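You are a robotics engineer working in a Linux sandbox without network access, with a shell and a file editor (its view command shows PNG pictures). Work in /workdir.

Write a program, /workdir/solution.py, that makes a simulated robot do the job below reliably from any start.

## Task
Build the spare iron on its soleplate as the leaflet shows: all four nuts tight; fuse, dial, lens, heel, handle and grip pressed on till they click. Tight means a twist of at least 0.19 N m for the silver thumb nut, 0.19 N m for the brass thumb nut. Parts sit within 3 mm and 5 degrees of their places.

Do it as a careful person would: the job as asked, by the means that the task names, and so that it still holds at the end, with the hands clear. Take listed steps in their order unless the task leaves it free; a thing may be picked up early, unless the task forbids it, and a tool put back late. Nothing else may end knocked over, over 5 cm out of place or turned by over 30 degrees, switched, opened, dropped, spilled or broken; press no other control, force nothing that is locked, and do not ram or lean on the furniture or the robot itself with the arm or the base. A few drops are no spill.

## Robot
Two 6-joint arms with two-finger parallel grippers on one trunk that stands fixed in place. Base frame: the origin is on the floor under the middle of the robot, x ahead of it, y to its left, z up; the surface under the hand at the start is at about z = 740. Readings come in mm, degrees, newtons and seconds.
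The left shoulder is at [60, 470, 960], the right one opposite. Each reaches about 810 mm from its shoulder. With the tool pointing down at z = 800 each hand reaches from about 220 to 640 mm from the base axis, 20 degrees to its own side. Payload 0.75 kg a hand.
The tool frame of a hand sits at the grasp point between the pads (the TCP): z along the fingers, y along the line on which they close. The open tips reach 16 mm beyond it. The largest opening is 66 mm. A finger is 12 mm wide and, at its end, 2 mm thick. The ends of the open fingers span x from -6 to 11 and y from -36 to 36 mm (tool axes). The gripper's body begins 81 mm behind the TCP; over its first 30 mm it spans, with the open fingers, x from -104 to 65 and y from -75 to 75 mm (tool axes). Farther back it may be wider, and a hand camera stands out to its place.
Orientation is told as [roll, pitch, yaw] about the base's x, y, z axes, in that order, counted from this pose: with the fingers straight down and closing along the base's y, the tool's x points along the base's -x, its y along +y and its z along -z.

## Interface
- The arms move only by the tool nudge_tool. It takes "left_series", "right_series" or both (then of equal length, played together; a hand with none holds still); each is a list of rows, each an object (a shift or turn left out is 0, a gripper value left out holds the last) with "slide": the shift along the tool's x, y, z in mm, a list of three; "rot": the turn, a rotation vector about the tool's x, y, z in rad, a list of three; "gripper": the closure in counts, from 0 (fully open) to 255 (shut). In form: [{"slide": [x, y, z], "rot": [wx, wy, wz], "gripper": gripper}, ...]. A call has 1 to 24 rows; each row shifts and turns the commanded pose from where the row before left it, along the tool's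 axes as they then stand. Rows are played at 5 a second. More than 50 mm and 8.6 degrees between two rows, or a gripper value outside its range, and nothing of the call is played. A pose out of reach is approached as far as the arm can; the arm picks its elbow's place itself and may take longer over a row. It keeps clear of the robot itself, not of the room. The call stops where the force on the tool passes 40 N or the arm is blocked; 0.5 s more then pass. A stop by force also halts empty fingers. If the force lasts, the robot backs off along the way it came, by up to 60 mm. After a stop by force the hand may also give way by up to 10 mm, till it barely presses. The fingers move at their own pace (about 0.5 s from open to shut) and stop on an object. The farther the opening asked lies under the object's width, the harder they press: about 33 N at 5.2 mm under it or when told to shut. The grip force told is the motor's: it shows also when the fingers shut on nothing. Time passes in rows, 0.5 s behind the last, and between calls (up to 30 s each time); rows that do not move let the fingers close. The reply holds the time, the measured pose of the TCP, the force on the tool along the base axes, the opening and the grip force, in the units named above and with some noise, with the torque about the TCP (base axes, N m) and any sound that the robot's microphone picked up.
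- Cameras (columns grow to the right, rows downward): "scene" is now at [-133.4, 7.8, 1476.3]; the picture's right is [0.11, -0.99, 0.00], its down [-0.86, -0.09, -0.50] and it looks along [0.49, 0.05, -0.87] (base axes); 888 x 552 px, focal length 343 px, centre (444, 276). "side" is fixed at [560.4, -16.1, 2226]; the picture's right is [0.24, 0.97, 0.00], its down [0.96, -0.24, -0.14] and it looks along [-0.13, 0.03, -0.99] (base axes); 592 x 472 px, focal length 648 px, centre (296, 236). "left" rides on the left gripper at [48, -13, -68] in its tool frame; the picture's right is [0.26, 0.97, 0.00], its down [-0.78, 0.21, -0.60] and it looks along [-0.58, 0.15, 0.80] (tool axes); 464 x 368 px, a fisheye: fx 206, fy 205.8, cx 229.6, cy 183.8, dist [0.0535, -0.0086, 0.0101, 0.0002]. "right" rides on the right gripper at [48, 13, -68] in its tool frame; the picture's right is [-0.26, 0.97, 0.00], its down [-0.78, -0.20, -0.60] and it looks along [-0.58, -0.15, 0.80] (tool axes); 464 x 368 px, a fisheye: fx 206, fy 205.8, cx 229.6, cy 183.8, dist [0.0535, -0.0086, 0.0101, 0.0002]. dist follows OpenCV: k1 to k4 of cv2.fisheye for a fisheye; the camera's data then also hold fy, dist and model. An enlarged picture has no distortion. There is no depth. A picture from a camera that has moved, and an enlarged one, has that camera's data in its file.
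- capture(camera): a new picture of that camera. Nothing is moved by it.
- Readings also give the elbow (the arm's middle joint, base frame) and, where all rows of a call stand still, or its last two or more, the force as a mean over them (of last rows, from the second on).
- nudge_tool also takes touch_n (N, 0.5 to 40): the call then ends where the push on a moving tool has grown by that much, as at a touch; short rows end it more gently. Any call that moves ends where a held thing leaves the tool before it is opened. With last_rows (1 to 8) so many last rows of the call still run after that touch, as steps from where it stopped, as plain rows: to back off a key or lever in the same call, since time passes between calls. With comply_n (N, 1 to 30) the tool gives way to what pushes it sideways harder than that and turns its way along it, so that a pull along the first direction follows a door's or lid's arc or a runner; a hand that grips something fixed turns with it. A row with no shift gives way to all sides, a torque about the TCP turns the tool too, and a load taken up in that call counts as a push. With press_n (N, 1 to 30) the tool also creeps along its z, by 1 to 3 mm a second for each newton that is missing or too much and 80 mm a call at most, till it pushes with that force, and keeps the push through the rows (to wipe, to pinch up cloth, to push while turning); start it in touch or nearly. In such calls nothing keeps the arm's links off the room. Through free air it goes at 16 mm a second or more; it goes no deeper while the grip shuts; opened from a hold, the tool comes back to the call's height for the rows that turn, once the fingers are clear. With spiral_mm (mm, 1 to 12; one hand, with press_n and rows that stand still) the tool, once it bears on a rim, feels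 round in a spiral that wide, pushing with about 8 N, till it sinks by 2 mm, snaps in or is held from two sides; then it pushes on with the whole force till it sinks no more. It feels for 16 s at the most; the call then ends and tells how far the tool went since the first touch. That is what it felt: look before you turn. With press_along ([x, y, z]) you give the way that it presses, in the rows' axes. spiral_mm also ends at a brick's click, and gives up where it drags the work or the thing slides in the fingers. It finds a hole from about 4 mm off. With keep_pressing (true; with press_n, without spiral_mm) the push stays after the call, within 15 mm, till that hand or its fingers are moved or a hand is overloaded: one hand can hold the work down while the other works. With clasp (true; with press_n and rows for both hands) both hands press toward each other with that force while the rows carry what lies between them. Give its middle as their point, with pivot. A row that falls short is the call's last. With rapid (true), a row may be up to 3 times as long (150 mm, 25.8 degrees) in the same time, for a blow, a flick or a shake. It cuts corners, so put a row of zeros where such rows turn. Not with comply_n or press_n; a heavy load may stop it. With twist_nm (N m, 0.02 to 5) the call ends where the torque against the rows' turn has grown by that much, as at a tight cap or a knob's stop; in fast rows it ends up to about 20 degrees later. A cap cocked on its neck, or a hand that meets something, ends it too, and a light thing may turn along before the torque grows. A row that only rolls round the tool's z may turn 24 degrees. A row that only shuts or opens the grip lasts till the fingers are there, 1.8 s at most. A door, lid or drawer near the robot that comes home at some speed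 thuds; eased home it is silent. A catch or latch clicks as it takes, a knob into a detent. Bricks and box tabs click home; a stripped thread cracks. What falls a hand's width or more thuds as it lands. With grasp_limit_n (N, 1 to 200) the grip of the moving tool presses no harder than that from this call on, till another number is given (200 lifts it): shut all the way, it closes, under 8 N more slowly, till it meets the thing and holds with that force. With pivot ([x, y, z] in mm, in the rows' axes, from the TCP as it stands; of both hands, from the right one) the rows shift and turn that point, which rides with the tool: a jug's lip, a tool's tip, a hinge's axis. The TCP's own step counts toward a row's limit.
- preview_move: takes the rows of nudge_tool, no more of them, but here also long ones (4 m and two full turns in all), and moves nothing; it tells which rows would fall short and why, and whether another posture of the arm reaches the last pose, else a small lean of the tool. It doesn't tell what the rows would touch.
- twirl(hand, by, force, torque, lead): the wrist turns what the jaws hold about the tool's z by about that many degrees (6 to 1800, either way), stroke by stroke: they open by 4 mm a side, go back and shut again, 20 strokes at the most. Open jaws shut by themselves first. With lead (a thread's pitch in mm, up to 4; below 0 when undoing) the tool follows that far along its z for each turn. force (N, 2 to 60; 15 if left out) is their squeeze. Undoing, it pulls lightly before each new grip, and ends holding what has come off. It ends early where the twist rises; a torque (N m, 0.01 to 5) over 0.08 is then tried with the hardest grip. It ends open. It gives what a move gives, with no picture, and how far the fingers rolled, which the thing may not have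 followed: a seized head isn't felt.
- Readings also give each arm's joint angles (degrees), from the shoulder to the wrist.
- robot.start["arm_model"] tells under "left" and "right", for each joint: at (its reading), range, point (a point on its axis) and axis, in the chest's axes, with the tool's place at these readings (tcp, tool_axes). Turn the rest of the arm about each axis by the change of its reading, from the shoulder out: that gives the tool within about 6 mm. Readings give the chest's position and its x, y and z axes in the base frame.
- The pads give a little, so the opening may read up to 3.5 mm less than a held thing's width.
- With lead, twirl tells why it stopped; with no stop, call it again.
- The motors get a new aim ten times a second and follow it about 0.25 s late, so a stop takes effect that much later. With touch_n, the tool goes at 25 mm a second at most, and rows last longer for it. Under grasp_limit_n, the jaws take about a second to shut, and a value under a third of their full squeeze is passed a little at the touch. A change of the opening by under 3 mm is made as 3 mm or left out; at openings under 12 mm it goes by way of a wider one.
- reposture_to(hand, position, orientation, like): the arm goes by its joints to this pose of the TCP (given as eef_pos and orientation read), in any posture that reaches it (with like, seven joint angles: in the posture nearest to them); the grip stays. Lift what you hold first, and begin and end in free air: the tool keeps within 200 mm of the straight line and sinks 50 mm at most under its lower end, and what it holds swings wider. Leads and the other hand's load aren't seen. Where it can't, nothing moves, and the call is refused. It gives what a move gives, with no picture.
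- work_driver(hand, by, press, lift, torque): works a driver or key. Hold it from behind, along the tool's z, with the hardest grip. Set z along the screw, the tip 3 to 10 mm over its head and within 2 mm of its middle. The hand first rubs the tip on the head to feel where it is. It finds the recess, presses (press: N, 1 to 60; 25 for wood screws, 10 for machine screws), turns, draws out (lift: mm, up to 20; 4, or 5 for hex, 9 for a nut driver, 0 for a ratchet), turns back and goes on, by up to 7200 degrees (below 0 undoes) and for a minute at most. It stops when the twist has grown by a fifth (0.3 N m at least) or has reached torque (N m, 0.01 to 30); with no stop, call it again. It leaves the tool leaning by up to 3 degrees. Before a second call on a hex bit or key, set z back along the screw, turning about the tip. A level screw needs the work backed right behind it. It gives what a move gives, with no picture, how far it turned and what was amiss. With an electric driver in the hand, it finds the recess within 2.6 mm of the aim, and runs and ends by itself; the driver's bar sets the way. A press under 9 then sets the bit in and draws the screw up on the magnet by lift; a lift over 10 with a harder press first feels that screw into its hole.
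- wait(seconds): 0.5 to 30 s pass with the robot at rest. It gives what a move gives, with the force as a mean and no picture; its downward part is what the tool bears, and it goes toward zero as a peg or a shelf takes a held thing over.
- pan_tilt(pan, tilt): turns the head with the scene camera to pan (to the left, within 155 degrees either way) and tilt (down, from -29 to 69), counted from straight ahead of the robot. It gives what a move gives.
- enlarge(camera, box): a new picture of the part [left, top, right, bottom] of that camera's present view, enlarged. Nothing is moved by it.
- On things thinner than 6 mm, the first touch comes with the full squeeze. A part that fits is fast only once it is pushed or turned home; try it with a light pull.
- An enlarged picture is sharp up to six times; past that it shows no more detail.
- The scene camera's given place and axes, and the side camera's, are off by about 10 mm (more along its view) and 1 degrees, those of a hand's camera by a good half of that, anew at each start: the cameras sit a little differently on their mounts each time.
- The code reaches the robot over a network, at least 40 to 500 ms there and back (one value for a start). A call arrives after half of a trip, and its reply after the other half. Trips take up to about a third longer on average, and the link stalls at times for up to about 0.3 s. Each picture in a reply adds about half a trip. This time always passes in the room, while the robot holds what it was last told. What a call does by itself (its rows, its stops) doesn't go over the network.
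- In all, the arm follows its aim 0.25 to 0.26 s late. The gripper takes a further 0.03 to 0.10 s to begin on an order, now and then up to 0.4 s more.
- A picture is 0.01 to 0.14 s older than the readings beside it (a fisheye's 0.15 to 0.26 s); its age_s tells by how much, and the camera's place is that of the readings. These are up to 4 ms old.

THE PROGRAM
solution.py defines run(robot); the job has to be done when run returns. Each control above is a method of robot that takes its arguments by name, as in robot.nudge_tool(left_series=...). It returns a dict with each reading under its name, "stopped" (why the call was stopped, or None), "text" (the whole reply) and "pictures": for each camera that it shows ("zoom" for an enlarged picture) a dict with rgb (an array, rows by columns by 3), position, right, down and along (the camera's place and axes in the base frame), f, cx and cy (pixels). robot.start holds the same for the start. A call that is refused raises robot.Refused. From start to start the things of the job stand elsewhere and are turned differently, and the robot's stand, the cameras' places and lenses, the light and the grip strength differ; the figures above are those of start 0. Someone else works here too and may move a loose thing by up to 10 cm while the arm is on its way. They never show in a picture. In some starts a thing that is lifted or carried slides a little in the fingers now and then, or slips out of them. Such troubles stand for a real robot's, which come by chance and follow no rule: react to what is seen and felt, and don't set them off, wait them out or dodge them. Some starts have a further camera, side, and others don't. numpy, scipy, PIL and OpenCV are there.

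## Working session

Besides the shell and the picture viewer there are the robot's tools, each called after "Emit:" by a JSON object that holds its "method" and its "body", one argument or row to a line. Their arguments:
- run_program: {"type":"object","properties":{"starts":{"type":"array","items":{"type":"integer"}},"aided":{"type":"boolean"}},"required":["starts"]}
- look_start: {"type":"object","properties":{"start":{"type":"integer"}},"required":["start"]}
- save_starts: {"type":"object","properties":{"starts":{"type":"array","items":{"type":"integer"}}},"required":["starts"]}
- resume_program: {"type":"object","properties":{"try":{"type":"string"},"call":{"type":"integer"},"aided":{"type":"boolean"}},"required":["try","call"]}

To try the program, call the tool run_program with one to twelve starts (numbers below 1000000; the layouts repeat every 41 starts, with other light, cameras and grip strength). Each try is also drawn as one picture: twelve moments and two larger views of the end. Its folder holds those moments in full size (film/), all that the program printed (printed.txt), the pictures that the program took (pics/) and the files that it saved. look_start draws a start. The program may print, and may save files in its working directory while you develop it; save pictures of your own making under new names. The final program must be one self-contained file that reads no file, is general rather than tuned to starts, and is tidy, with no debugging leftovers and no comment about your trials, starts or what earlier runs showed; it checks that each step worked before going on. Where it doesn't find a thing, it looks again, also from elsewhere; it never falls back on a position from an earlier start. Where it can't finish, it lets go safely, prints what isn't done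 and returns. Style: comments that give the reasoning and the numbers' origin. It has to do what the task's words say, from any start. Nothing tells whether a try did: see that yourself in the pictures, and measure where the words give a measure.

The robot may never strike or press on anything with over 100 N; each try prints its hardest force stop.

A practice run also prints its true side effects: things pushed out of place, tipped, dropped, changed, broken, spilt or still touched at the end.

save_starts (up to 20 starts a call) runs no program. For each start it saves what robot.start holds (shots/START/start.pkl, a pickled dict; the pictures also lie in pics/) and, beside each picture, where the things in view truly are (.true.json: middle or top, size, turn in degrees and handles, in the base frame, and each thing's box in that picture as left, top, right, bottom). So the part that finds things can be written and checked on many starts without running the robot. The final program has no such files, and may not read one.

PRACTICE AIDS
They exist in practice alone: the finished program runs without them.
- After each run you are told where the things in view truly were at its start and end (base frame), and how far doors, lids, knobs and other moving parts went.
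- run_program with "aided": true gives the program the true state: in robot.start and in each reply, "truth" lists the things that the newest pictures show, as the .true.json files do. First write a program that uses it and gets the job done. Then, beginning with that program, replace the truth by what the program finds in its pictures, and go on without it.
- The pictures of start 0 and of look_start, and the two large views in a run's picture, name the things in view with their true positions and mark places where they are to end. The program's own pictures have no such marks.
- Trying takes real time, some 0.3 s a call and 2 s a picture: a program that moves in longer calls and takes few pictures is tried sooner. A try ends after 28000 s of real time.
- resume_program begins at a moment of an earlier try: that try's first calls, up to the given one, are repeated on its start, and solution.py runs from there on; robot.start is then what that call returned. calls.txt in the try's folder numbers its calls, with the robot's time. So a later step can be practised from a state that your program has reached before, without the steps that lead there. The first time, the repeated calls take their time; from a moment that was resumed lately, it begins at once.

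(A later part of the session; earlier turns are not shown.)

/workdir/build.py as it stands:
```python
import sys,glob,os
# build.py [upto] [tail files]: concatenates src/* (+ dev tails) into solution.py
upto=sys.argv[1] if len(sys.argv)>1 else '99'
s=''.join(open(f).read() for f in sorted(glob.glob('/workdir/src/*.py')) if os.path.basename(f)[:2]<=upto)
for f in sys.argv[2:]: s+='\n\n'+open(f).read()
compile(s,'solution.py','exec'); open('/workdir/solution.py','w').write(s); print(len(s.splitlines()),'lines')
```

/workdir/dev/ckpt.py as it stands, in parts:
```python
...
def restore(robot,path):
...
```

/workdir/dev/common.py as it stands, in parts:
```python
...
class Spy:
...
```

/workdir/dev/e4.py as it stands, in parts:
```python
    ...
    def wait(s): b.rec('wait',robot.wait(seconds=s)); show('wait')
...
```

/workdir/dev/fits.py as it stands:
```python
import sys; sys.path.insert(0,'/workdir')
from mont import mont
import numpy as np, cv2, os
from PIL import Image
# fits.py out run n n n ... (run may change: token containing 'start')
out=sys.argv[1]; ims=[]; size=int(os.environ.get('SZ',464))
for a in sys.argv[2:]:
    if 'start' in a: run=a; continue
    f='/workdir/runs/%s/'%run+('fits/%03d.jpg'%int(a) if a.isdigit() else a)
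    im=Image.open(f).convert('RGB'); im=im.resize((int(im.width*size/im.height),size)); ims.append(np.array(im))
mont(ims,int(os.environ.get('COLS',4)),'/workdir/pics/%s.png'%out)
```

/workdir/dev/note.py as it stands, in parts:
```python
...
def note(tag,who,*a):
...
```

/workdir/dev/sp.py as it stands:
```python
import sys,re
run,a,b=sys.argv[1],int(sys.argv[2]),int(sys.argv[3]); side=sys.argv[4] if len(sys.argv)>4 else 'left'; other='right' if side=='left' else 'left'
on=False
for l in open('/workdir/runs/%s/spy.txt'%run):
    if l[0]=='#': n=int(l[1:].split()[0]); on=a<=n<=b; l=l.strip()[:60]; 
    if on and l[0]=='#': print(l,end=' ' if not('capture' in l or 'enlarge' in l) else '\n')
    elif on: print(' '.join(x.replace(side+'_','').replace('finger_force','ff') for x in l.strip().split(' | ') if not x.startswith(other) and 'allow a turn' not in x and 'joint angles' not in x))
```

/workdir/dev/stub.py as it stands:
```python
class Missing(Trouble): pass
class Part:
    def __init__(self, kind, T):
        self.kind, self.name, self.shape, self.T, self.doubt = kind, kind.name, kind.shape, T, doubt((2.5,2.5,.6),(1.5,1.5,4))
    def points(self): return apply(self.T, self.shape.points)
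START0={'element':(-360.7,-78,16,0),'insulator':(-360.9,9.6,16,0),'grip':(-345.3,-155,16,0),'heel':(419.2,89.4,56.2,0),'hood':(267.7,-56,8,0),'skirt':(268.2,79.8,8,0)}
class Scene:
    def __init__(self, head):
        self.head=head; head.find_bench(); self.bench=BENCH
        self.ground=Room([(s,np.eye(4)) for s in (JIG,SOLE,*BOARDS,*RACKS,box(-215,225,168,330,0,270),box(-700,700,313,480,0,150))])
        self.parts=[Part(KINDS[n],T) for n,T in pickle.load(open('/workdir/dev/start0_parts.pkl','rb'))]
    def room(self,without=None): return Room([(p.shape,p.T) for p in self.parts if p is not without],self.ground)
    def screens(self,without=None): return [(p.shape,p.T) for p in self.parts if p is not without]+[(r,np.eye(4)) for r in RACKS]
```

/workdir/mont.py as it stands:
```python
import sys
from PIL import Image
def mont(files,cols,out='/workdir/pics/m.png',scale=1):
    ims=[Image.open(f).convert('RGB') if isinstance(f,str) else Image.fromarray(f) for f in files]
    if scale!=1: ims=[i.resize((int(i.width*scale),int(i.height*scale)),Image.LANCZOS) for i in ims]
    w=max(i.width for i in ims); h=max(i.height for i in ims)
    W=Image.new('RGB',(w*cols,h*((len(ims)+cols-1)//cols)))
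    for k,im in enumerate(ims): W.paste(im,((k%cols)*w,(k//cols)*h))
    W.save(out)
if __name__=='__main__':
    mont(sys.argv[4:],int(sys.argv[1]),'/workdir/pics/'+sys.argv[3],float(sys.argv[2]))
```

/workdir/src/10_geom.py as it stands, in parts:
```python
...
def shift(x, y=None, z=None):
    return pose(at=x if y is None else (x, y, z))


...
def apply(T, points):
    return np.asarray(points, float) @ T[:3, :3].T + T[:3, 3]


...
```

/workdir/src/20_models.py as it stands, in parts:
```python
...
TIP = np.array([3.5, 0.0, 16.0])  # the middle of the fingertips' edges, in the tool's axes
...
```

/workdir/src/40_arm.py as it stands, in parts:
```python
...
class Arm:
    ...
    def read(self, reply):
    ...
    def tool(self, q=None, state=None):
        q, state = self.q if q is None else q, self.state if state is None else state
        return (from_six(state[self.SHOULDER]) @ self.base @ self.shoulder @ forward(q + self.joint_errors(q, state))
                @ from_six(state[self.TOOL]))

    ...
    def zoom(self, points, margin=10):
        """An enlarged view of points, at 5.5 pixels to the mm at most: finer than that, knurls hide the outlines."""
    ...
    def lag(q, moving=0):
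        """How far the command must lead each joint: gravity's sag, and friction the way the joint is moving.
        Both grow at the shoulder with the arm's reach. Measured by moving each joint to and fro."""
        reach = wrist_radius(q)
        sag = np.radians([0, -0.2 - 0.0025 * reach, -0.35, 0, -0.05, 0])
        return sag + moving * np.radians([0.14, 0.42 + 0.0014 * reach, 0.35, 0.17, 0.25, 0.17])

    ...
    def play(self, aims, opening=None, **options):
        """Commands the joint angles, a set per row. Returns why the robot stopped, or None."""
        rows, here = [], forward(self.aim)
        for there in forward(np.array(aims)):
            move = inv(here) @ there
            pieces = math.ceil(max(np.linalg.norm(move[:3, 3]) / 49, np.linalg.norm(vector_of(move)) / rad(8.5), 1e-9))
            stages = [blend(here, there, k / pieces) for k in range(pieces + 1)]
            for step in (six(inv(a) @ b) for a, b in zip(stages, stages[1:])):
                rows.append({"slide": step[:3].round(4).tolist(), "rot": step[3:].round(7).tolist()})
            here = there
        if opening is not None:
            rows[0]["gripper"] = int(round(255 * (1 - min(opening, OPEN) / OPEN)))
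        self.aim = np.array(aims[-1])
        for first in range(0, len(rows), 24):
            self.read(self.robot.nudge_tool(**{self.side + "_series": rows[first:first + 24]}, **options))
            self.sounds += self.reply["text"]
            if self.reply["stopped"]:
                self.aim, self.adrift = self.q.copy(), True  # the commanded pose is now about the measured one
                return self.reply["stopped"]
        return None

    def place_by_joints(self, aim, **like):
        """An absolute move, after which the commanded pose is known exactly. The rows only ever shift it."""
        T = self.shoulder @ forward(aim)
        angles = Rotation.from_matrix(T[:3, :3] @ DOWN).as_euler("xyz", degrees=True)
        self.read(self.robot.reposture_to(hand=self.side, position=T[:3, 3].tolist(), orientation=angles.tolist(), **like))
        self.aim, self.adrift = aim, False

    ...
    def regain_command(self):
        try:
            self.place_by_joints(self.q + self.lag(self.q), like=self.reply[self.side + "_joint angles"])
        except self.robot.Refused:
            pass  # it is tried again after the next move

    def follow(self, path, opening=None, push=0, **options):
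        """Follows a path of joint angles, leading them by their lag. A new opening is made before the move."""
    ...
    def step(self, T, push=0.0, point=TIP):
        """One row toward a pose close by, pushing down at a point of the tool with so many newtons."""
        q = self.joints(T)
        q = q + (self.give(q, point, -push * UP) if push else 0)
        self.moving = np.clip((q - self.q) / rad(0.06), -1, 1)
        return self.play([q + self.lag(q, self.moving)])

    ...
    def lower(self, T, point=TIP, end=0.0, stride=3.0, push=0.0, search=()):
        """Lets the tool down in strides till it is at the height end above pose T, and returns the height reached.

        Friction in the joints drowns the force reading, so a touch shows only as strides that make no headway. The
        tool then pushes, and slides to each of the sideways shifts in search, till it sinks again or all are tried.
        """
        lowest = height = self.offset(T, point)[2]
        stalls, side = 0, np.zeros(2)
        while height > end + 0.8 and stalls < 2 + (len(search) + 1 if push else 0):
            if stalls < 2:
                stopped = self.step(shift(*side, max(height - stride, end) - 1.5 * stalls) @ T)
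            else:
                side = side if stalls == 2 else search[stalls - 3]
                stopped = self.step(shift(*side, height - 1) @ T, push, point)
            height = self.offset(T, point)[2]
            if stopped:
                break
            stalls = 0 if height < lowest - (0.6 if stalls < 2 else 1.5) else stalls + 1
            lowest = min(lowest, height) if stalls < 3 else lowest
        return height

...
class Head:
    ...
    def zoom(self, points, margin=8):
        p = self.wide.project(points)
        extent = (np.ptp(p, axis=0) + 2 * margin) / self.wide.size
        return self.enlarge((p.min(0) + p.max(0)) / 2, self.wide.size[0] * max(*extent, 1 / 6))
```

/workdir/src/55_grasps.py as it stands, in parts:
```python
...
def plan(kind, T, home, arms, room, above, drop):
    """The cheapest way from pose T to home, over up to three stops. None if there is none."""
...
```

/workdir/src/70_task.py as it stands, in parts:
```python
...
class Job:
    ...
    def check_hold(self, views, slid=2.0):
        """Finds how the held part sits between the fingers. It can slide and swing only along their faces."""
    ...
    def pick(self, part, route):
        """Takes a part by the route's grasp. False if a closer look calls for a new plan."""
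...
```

View /workdir/pics/p6.png

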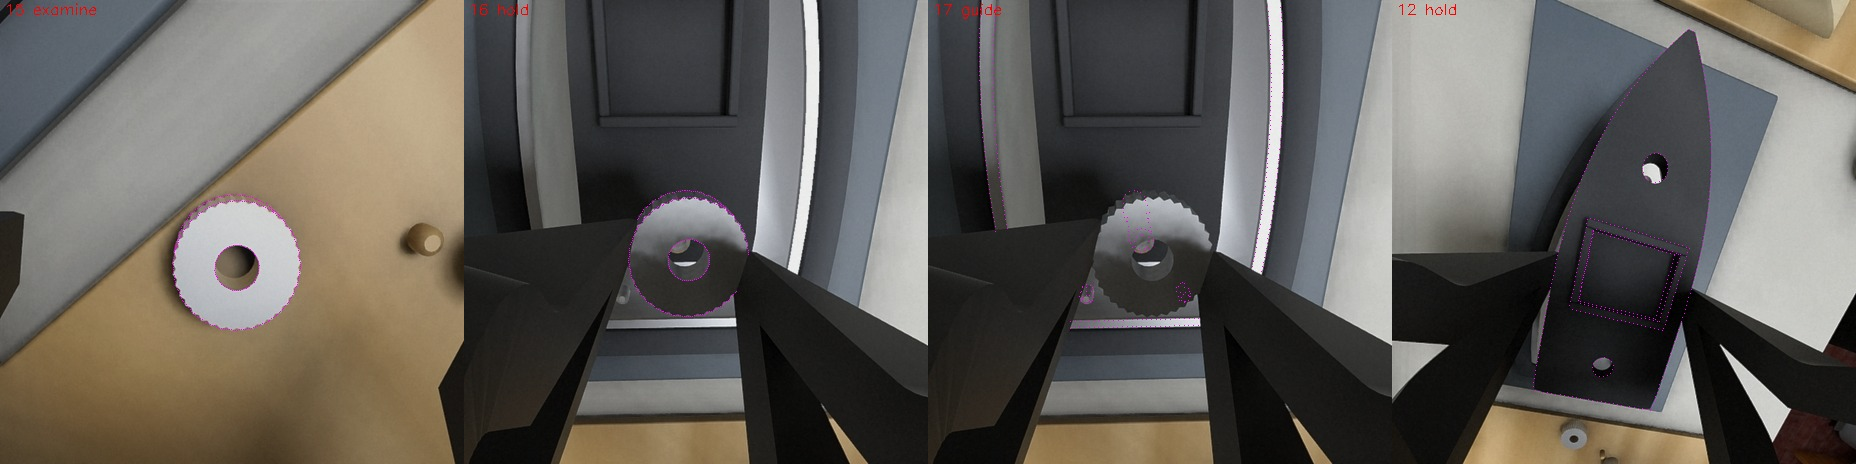

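```bash
cd /workdir; python3 - <<'E'
p='/workdir/src/40_arm.py'; s=open(p).read()
s=s.replace("""                self.aim, self.adrift = self.q.copy(), True  # the commanded pose is now about the measured one
                return self.reply["stopped"]
""","""                stopped, self.aim = self.reply["stopped"], self.q.copy()
                self.regain_command()
                return stopped
""")
s=s.replace("""        try:
            self.place_by_joints(self.q + self.lag(self.q), like=self.reply[self.side + "_joint angles"])
        except self.robot.Refused:
            pass  # it is tried again after the next move
""","""        \"\"\"A stop leaves the commanded pose some mm from the reading. A move to where the tool is sets it anew.\"\"\"
        try:
            self.place_by_joints(self.q + self.lag(self.q), like=self.reply[self.side + "_joint angles"])
        except self.robot.Refused:
            self.adrift = True
""")
s=s.replace("stopped = self.step(shift(*side, max(height - stride, end) - 1.5 * stalls) @ T)","stopped = self.step(shift(*side, max(lowest - stride, end) - 1.5 * stalls) @ T)")
s=s.replace("stopped = self.step(shift(*side, height - 1) @ T, push, point)","stopped = self.step(shift(*side, min(height, lowest + 1) - 1) @ T, push, point)")
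open(p,'w').write(s)
E
cat > dev/e10.py <<'E'
def run(robot):
    robot=Spy(robot); job=restore(robot,'/workdir/runs/015_start0/ck_178.pkl'); step=job.steps[3]; arm=job.active
    part=min((p for p in job.scene.parts if p.name==step.name),key=lambda p:abs(p.T[0,3]))
    route=plan(part.kind,part.T,step.home,job.arms,job.scene.room(part),step.entry+12,4)
    def look(tag):
        note(tag,part,arm.width,apply(arm.tool(),TIP)); job.check_hold([arm.zoom(apply(arm.tool()@job.in_hand,part.shape.points))])
    rise=arm.rise; arm.rise=lambda h:None
    job.pick(part,route); arm.rise=rise
    look('shut'); arm.read(robot.wait(seconds=3)); look('waited')
    for h in (6,6,18):
        arm.rise(h); look('up')
    for k in range(3): arm.read(robot.wait(seconds=3)); look('waited')
    arm.regain_command(); look('regain')
    arm.rise(40); look('up'); arm.read(robot.wait(seconds=3)); look('waited')
E
python3 build.py 99 dev/common.py dev/note.py dev/stub.py dev/ckpt.py dev/e10.py
```

```text
1730 lines
```

Emit:
{"method": "resume_program", "body": {
  "try": "runs/015_start0",
  "call": 178,
  "aided": true
}}

```text
start 0: the program ran to its end; ended at 247 s after 32 calls; force stops 0; side effects: none; picture: runs/016_start0/film.png
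truly, at the start (base frame, mm): brown heating element middle [402.0, 399.0, 758.0], turned -90.0 degrees; white insulating plate middle [490.0, 399.0, 758.0], turned -90.0 degrees; black pressure plate middle [616.0, 468.0, 758.0], turned -137.0 degrees; white spacer middle [342.0, 298.0, 756.0], turned -132.0 degrees; white spacer middle [432.0, 243.0, 756.0], turned 146.0 degrees; blue thermostat middle [650.0, 353.0, 760.0], turned 104.0 degrees; white terminal block middle [598.0, 235.0, 758.0], turned -96.0 degrees; teal skirt middle [560.0, -228.0, 760.0], turned -90.0 degrees; cream hood middle [424.0, -225.0, 767.0], turned -90.0 degrees; silver thumb nut middle [426.0, 520.0, 745.0], turned -102.0 degrees; silver thumb nut middle [478.0, 209.0, 753.0], turned 37.0 degrees; red fuse middle [687.0, 290.0, 747.0], turned 23.0 degrees; brass thumb nut middle [317.0, -348.0, 753.0], turned 31.0 degrees; brass thumb nut middle [308.0, -255.0, 753.0], turned -27.0 degrees; heat dial middle [470.0, -380.0, 754.0], turned -90.0 degrees; orange lamp lens middle [394.0, -403.0, 754.0], turned -134.0 degrees
truly, at the end (base frame, mm): brown heating element middle [481.0, 37.0, 768.0], turned -90.0 degrees; white insulating plate middle [480.0, 37.0, 772.0], turned -90.0 degrees; black pressure plate middle [481.0, 37.0, 781.0], turned -90.0 degrees; white spacer middle [342.0, 298.0, 756.0], turned -132.0 degrees; white spacer middle [432.0, 243.0, 756.0], turned 146.0 degrees; blue thermostat middle [650.0, 353.0, 760.0], turned 104.0 degrees; white terminal block middle [598.0, 235.0, 758.0], turned -96.0 degrees; teal skirt middle [560.0, -228.0, 760.0], turned -90.0 degrees; cream hood middle [424.0, -225.0, 767.0], turned -90.0 degrees; silver thumb nut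 middle [426.0, 520.0, 745.0], turned -102.0 degrees; silver thumb nut middle [482.0, 202.0, 753.0], turned 37.0 degrees; red fuse middle [687.0, 290.0, 747.0], turned 23.0 degrees; brass thumb nut middle [317.0, -348.0, 753.0], turned 31.0 degrees; brass thumb nut middle [308.0, -255.0, 753.0], turned -27.0 degrees; heat dial middle [470.0, -380.0, 754.0], turned -90.0 degrees; orange lamp lens middle [394.0, -403.0, 754.0], turned -134.0 degrees
```

```bash
cd /workdir; d=$(ls -d runs/016*); echo $d; cat $d/notes.txt
```

```text
runs/016_start0
#182 t215 l examine silver nut [15] sup 0.64 n404 step [ 0.2  0.3 -0.6] [ 0.2  0.4 -0.5]
#187 t220 l grasp silver nut 0.0 [-0.6  0.4  0. ]
#188 t221 l width silver nut 23.8 24.7
#188 t221 l shut silver nut 23.8 [-170.    -2.     9.3]
#189 t221 l hold silver nut [16] sup 0.63 n293 step [-0.6  0.3 -0.2] [ 0.4  0.2 -0.2]
#190 t224 l waited silver nut 23.8 [-170.2   -2.2    9.3]
#191 t224 l hold silver nut [17] sup 0.62 n293 step [-0.1  0.  -0.1] [ 0.2  0.3 -0.1]
#192 t225 l up silver nut 23.8 [-170.    -2.4   14. ]
#193 t225 l hold silver nut [18] sup 0.65 n294 step [ 0. -0. -0.] [-0.3 -0.2 -0. ]
#194 t226 l up silver nut 23.8 [-170.1   -2.4   19.7]
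#195 t226 l hold silver nut [19] sup 0.64 n294 step [ 0.  -0.   0.1] [-0.4 -0.2  0.1]
#197 t229 l up silver nut 0.0 [-170.5   -3.6   39. ]
#198 t229 l hold silver nut [20] sup 0.10 n172 step [ 1.7 -1.5 -0.9] [ 1.1  2.  -0.1]
#199 t233 l waited silver nut 0.0 [-170.5   -3.3   39.5]
#200 t233 l hold silver nut [21] sup 0.12 n174 step [ 2.2 -1.5 -0.3] [-0.1  0.2 -0.2]
#201 t237 l waited silver nut 0.0 [-170.3   -2.8   40.1]
#202 t237 l hold silver nut [22] sup 0.13 n174 step [ 2.2 -1.6 -0.3] [-1.2 -0.4 -0.2]
#203 t240 l waited silver nut 0.0 [-170.3   -2.7   40.4]
#204 t240 l hold silver nut [23] sup 0.14 n169 step [ 2.2 -1.4 -0.2] [ 0.1  0.8 -0.2]
#205 t241 l regain silver nut 0.0 [-170.4   -2.9   40.6]
#206 t241 l hold silver nut [24] sup 0.12 n174 step [ 2.2 -1.5 -0.4] [-0.5 -0.1 -0.2]
#207 t243 l up silver nut 0.0 [-169.9   -4.    79.9]
#208 t243 l hold silver nut [25] sup 0.44 n40 step [-4.3  5.5  1.7] [ 6.3  4.7 -0.2]
#209 t247 l waited silver nut 0.0 [-169.4   -3.    81.7]
#210 t247 l hold silver nut [26] sup 0.50 n20 step [ 0.4  0.1 -0.3] [-0.1  0.7 -0.5]
```

```bash
cd /workdir; python3 dev/sp.py 016_start0 194 197; python3 dev/sp.py 016_start0 205 205; COLS=4 SZ=400 python3 dev/fits.py p7 016_start0 16 19 20 26
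```

```text
#194 nudge_tool {'left_series': 2} clock: 226.3 force: [1.7, -0.5, -6.2] torque: [-0.14, -0.26, 0.02] width: 23.8 ff: 32.9
#195 enlarge {'camera': 'left', 'box': [144, 50, 330, 235]}
#196 nudge_tool {'left_series': 3} clock: 228.2 force: [-5.6, 3.6, 0.1] torque: [-0.16, -0.17, 0.0] width: 0.0 ff: 25.4 stopped in row 3 (left hand): the held thing left the tool; the commanded pose is now the measured one
#197 reposture_to {'hand': 'left', 'position': [486.59281966 clock: 228.9 force: [-1.5, 0.4, -1.5] torque: [-0.02, -0.13, 0.03] width: 0.0 ff: 25.9
#205 reposture_to {'hand': 'left', 'position': [487.32385366 clock: 241.3 force: [-4.2, 1.5, -1.2] torque: [-0.02, -0.04, -0.04] width: 0.0 ff: 25.5
```

View /workdir/pics/p7.png

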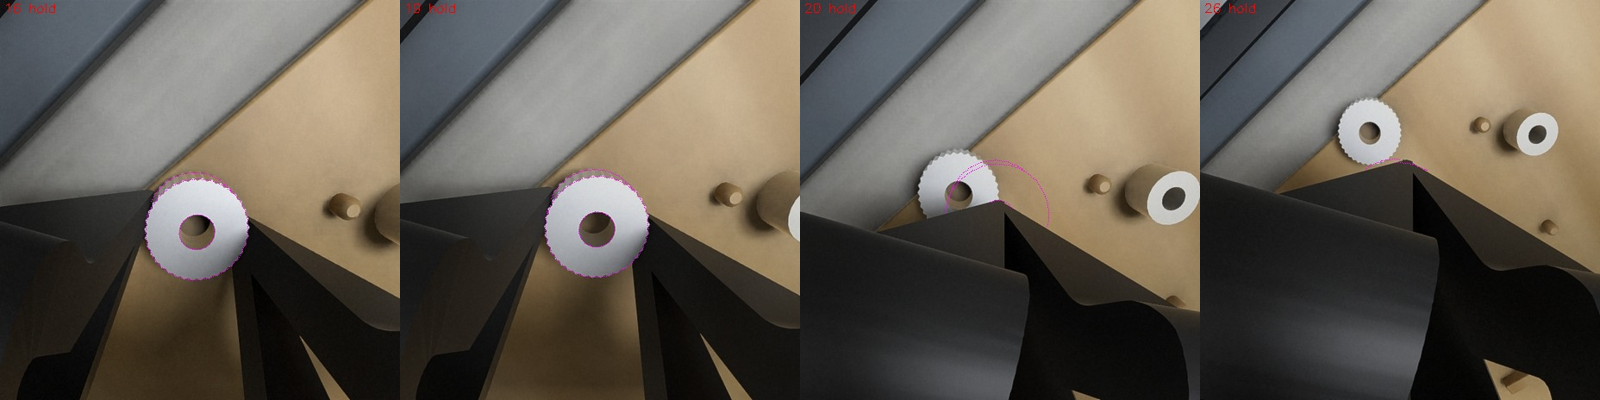

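```bash
cd /workdir && ls && wc -l src/*.py dev/*.py
```

```text
build.py
dev
mont.py
pics
runs
shots
solution.py
src
start0
truth.py
   213 src/10_geom.py
    65 src/20_models.py
    58 src/25_parts.py
   315 src/30_vision.py
   407 src/40_arm.py
   115 src/50_room.py
   188 src/55_grasps.py
   260 src/70_task.py
    18 dev/a1.py
     9 dev/a10.py
    13 dev/a11.py
    27 dev/a12.py
    16 dev/a13.py
    10 dev/a14.py
     8 dev/a15.py
     5 dev/a2.py
    26 dev/a3.py
    33 dev/a4.py
    17 dev/a5.py
    25 dev/a6.py
    10 dev/a7.py
    22 dev/a8.py
    36 dev/a9.py
    38 dev/b1.py
    28 dev/b2.py
    19 dev/b3.py
    90 dev/b4.py
    19 dev/b5.py
    23 dev/b6.py
     5 dev/b7.py
    19 dev/b8.py
     8 dev/b9.py
    36 dev/base0.py
     7 dev/c1.py
     9 dev/c2.py
    21 dev/c3.py
    14 dev/c4.py
    13 dev/c5.py
    31 dev/ckpt.py
    23 dev/common.py
    65 dev/dv.py
    29 dev/e1.py
    14 dev/e10.py
    24 dev/e2.py
    43 dev/e3.py
    34 dev/e4.py
    70 dev/e5.py
    25 dev/e6.py
    21 dev/e7.py
    29 dev/e8.py
    23 dev/e9.py
    11 dev/fits.py
    22 dev/kin0.py
    39 dev/mf.py
    18 dev/note.py
    19 dev/rough.py
     7 dev/sp.py
    13 dev/stub.py
  2805 total
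```

```bash
cd /workdir && cat src/10_geom.py src/20_models.py
```

```text
"""Builds the spare iron on its soleplate, step by step as the leaflet shows.

Lengths are in mm, angles in radians unless a name or comment says degrees. A pose is a 4 x 4 matrix.
"""
import itertools
import math

import cv2
import numpy as np
from scipy.spatial.transform import Rotation

cv2.setNumThreads(1)
rad = math.radians
UP = np.array([0.0, 0.0, 1.0])


# ---------------------------------------------------------------------------------------------------------------------
# Poses and meshes
# ---------------------------------------------------------------------------------------------------------------------

def unit(v):
    v = np.asarray(v, float)
    return v / np.maximum(np.linalg.norm(v, axis=-1, keepdims=True), 1e-12)


def pose(rotation=None, at=(0, 0, 0)):
    T = np.eye(4)
    if rotation is not None:
        T[:3, :3] = rotation
    T[:3, 3] = at
    return T


def shift(x, y=None, z=None):
    return pose(at=x if y is None else (x, y, z))


def rotation_of(vector):
    return cv2.Rodrigues(np.asarray(vector, float))[0]


def vector_of(rotation):
    return Rotation.from_matrix(rotation[:3, :3]).as_rotvec()


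def turn(vector, about=(0, 0, 0)):
    """The turn by a rotation vector about a point."""
    R = rotation_of(vector)
    return pose(R, about - R @ about)


def rot_x(a):
    return turn((a, 0, 0))


def rot_y(a):
    return turn((0, a, 0))


def rot_z(a):
    return turn((0, 0, a))


def inv(T):
    return pose(T[:3, :3].T, -T[:3, :3].T @ T[:3, 3])


def apply(T, points):
    return np.asarray(points, float) @ T[:3, :3].T + T[:3, 3]


def six(T):
    """A small pose as its shift and rotation vector."""
    return np.concatenate([T[:3, 3], vector_of(T)])


def from_six(x):
    return pose(rotation_of(x[3:]), x[:3])


def lever(offset):
    """Carries a small (shift, turn) from one point of a rigid body to another, offset from it."""
    A = np.eye(6)
    A[:3, 3:] = np.cross(np.eye(3), offset).T
    return A


def angle_between(a, b):
    return math.acos(float(np.clip(unit(a) @ unit(b), -1, 1)))


def wrap(a):
    return (a + math.pi) % (2 * math.pi) - math.pi


def blend(A, B, t):
    """The pose a fraction t of the way from A to B."""
    return pose(A[:3, :3] @ rotation_of(t * vector_of(A[:3, :3].T @ B[:3, :3])), A[:3, 3] + t * (B[:3, 3] - A[:3, 3]))


class Shape:
    """A mesh. Each edge knows the normals of its two faces, so that outlines and creases can be told in any view."""

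    def __init__(self, triangles, ends, normals, sharp, paints=None):
        self.triangles, self.ends, self.normals, self.sharp = triangles, ends, normals, sharp
        self.paints = np.zeros((len(ends), 5)) if paints is None else paints
        self.points = np.unique(ends.reshape(-1, 3).round(3), axis=0)
        self.middle = (self.points.min(0) + self.points.max(0)) / 2
        self.radius = np.linalg.norm(self.points - self.middle, axis=1).max()
        self.clouds = {}

    def __add__(self, other):
        return Shape(*(np.concatenate([getattr(self, k), getattr(other, k)])
                       for k in ("triangles", "ends", "normals", "sharp", "paints")))

    def moved(self, T):
        return Shape(apply(T, self.triangles), apply(T, self.ends), self.normals @ T[:3, :3].T, self.sharp, self.paints)

    def cloud(self, spacing):
        """Points all over the surface, about that far apart."""
        if spacing not in self.clouds:
            points = [self.points]
            for a, b, c in self.triangles:
                n, m = (math.ceil(length / spacing * 1.5) + 1 for length in (
                    max(np.linalg.norm(b - a), np.linalg.norm(c - a)), np.linalg.norm(c - b)))
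                points.append((a + np.linspace(0, 1, n)[:, None, None] * (np.linspace(b, c, m) - a)).reshape(-1, 3))
            points = np.vstack(points)
            cells = np.rint(points / spacing).astype(np.int64) @ [1 << 40, 1 << 20, 1]
            self.clouds[spacing] = points[np.unique(cells, return_index=True)[1]].astype(np.float32)
        return self.clouds[spacing]

    def painted(self, paint):
        return Shape(self.triangles, self.ends, self.normals, self.sharp, np.tile(paint, (len(self.ends), 1)))


def loft(*rings, tube=False, crease=35):
    """A solid skinned over rings of points (anticlockwise, from the bottom up). A tube's last ring joins its first."""
    rings = np.array(rings, float)
    count, n = rings.shape[:2]
    points = rings.reshape(-1, 3)
    faces = [[k * n + i, k * n + (i + 1) % n, (k + 1) % count * n + (i + 1) % n, (k + 1) % count * n + i]
             for k in range(count if tube else count - 1) for i in range(n)]
    if not tube:
        faces += [list(range(n))[::-1], list(range((count - 1) * n, count * n))]
    triangles, sides = [], {}
    for face in faces:
        fan = np.array([[face[0], b, c] for b, c in zip(face[1:], face[2:])])
        corners = points[fan]
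        normal = unit(np.cross(corners[:, 1] - corners[:, 0], corners[:, 2] - corners[:, 0]).sum(0))
        triangles.append(corners)
        for a, b in zip(face, face[1:] + face[:1]):
            sides.setdefault((min(a, b), max(a, b)), []).append(normal)
    normals = np.array(list(sides.values()))
    sharp = (normals[:, 0] * normals[:, 1]).sum(1) < math.cos(rad(crease))
    return Shape(np.concatenate(triangles), points[np.array(list(sides))], normals, sharp)


def ring(outline, z):
    outline = np.asarray(outline, float)
    return np.column_stack([outline, np.broadcast_to(z, len(outline))])


def circle(r, x=0.0, y=0.0, n=24):
    a = np.arange(n) * 2 * math.pi / n
    r = r * (1 + 3.3 / n ** 2)  # puts the polygon's mean radius, not its corners, on the circle
    return np.column_stack([x + r * np.cos(a), y + r * np.sin(a)])


def rectangle(x0, x1, y0, y1):
    return np.array([[x0, y0], [x1, y0], [x1, y1], [x0, y1]], float)


def mirrored(half):
    """A whole outline from its (x, half width) pairs."""
    return np.vstack([np.multiply(half, (1, -1)), np.array(half, float)[::-1]])


def hull(rear, tip, half_widths, n=15):
    """The iron's boat-shaped outline, through half widths at even steps from its rear to its tip."""
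    t = np.linspace(0, 1, n)
    x = rear + (tip - rear) * t
    w = np.polyval(np.polyfit(np.linspace(0, 1, len(half_widths)), half_widths, len(half_widths) - 1), t)
    return mirrored(np.column_stack([x, w]))


def prism(outline, z0, z1):
    return loft(ring(outline, z0), ring(outline, z1))


def box(x0, x1, y0, y1, z0, z1):
    return prism(rectangle(x0, x1, y0, y1), z0, z1)


def lathe(profile, x=0.0, y=0.0, n=24, **kind):
    """A solid of revolution from (radius, height) pairs."""
    return loft(*(ring(circle(r, x, y, n), z) for r, z in profile), **kind)


def peg(r, z0, z1, x=0.0, y=0.0, chamfer=0.9):
    return lathe([(r, z0), (r, z1 - 1.8 * chamfer), (r - chamfer, z1)], x, y, 10)


def mark(outline, z, facing=1):
    """A line drawn on a level face, such as the rim of a hole."""
    points = ring(outline, z)
    ends = np.stack([points, np.roll(points, -1, 0)], 1)
    return Shape(np.zeros((0, 3, 3)), ends, np.broadcast_to(UP * facing, ends.shape), np.ones(len(ends), bool))


def rims(r, z, *places, facing=1):
    """The rims of round holes or spots at (x, y) places."""
    first, *others = (mark(circle(r, x, y, 16 if r > 1.5 else 8), z, facing) for x, y in places)
    return sum(others, first)


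# ---------------------------------------------------------------------------------------------------------------------
# The bench, the parts and the hand. Sizes were measured by fitting these shapes to enlarged pictures.
# ---------------------------------------------------------------------------------------------------------------------

# A paint is its chroma (see chroma()), how far that may stray, and its darkest and brightest grey level.
BLACK = (0.0, 0.0, 0.15, 0, 75)
STEEL = (0.0, 0.0, 0.07, 25, 255)
WOOD = (0.17, -0.28, 0.07, 35, 255)
SLATE = (-0.085, 0.115, 0.05, 20, 170)
GRAPHITE = (-0.03, 0.06, 0.07, 0, 130)
CHARCOAL = (0.0, 0.06, 0.12, 0, 100)
WHITE = (0.03, -0.05, 0.12, 35, 255)
SILVER = (0.02, -0.03, 0.11, 30, 255)
CREAM = (0.05, -0.17, 0.1, 35, 255)
BROWN = (0.6, -0.45, 0.13, 20, 255)
BRASS = (0.36, -0.85, 0.2, 25, 255)
ORANGE = (0.97, -0.7, 0.25, 25, 255)
RED = (1.8, 0.0, 0.35, 15, 255)
BLUE = (-0.45, 1.15, 0.3, 10, 255)
TEAL = (-1.2, 0.0, 0.35, 10, 255)

# The bench's axes: the origin lies on the table under the jig's middle, x points to the iron's nose, z up.
TABLE_Z = 740.0
BOARD_TOP, SOLE_TOP = 8.0, 25.8
STUDS = (-50.0, 30.0)
STUD_TOP = 84.2
STUD = [(3.9, SOLE_TOP), (3.9, 48.8), (2.85, 50.3), (2.85, 82.7), (1.75, STUD_TOP)]
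PIN = [(2.35, SOLE_TOP), (2.35, 33.2), (1.35, 35.2)]
# The boards' and the jig's edges are rounded, and seem to lie 0.4 mm inside them.
JIG = (prism(rectangle(-128.5, 126.8, -79.55, 79.55), 0.7, 13.5).painted(SLATE)
       + prism(hull(-112.9, 120.8, (59.3, 64.3, 59.15, 39.55, 1.3)), 13.5, 19.1).painted(GRAPHITE))
SOLE = (prism(hull(-99.9, 98.1, (47.3, 51.25, 47.25, 31.7, 1.3)), 19.1, 19.8)
        + prism(hull(-94.3, 88.5, (41.8, 45.55, 41.85, 27.75, 0.7)), 19.8, SOLE_TOP)
        + lathe(STUD, STUDS[0], 0, 12) + lathe(STUD, STUDS[1], 0, 12)
        + lathe(PIN, -82, -18, 8) + lathe(PIN, -82, 18, 8)).painted(STEEL)
BOARDS = (box(-455.4, -156.1, -184.9, 144.8, 0.7, 7.65).painted(WOOD), box(154.3, 453.6, -184.9, 144.8, 0.7, 7.65).painted(WOOD))
BENCH = JIG + SOLE + BOARDS[0] + BOARDS[1]
# What stands on the boards: rails for the plates and the grip, pegs for the spacers, and the heel's post.
RACKS = (sum((box(x - 4.5, x + 4.5, y - half, y + half, 8, 16) for x in (-395.5, -330.5)
              for y, half in ((-155, 14), (-78, 24), (9.6, 24), (97.3, 24))), peg(2.7, 8, 16, -251, -35) + peg(2.7, 8, 16, -191, -35)),
         box(403, 433, 71.5, 107.5, 8, 56.2) + peg(3.5, 56.2, 63, 419.2, 89.4))
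TABLE = (-600, 600, -232, 313)

TIP = np.array([3.5, 0.0, 16.0])  # the middle of the fingertips' edges, in the tool's axes
OPEN = 66.0


def finger(way):
    """The finger on one side of the shut hand: a tapered blade, the roll on the camera's side and the slide's block."""
    def span(inner, outer):
        return sorted((way * inner, way * outer))

    blade = loft(*(ring(rectangle(-1.7 - 0.355 * back, 8.4 + 0.19 * back, *span(0.1 * back, thick)), TIP[2] - back)
                   for back, thick in ((71.7, 25), (51, 22.7), (26, 12), (0, 1.1))), crease=60)
    roll = prism(circle(9.6, 16.8, 50.1, 16), *span(6.3, 25)).moved(rot_x(rad(-90)))
    return (blade + roll + prism(rectangle(-18.7, 18.7, *span(6.8, 25)), -76, -55.7)).painted(BLACK)


FINGERS = finger(1), finger(-1)


def fingers(width):
    return FINGERS[0].moved(shift(0, width / 2, 0)) + FINGERS[1].moved(shift(0, -width / 2, 0))
```

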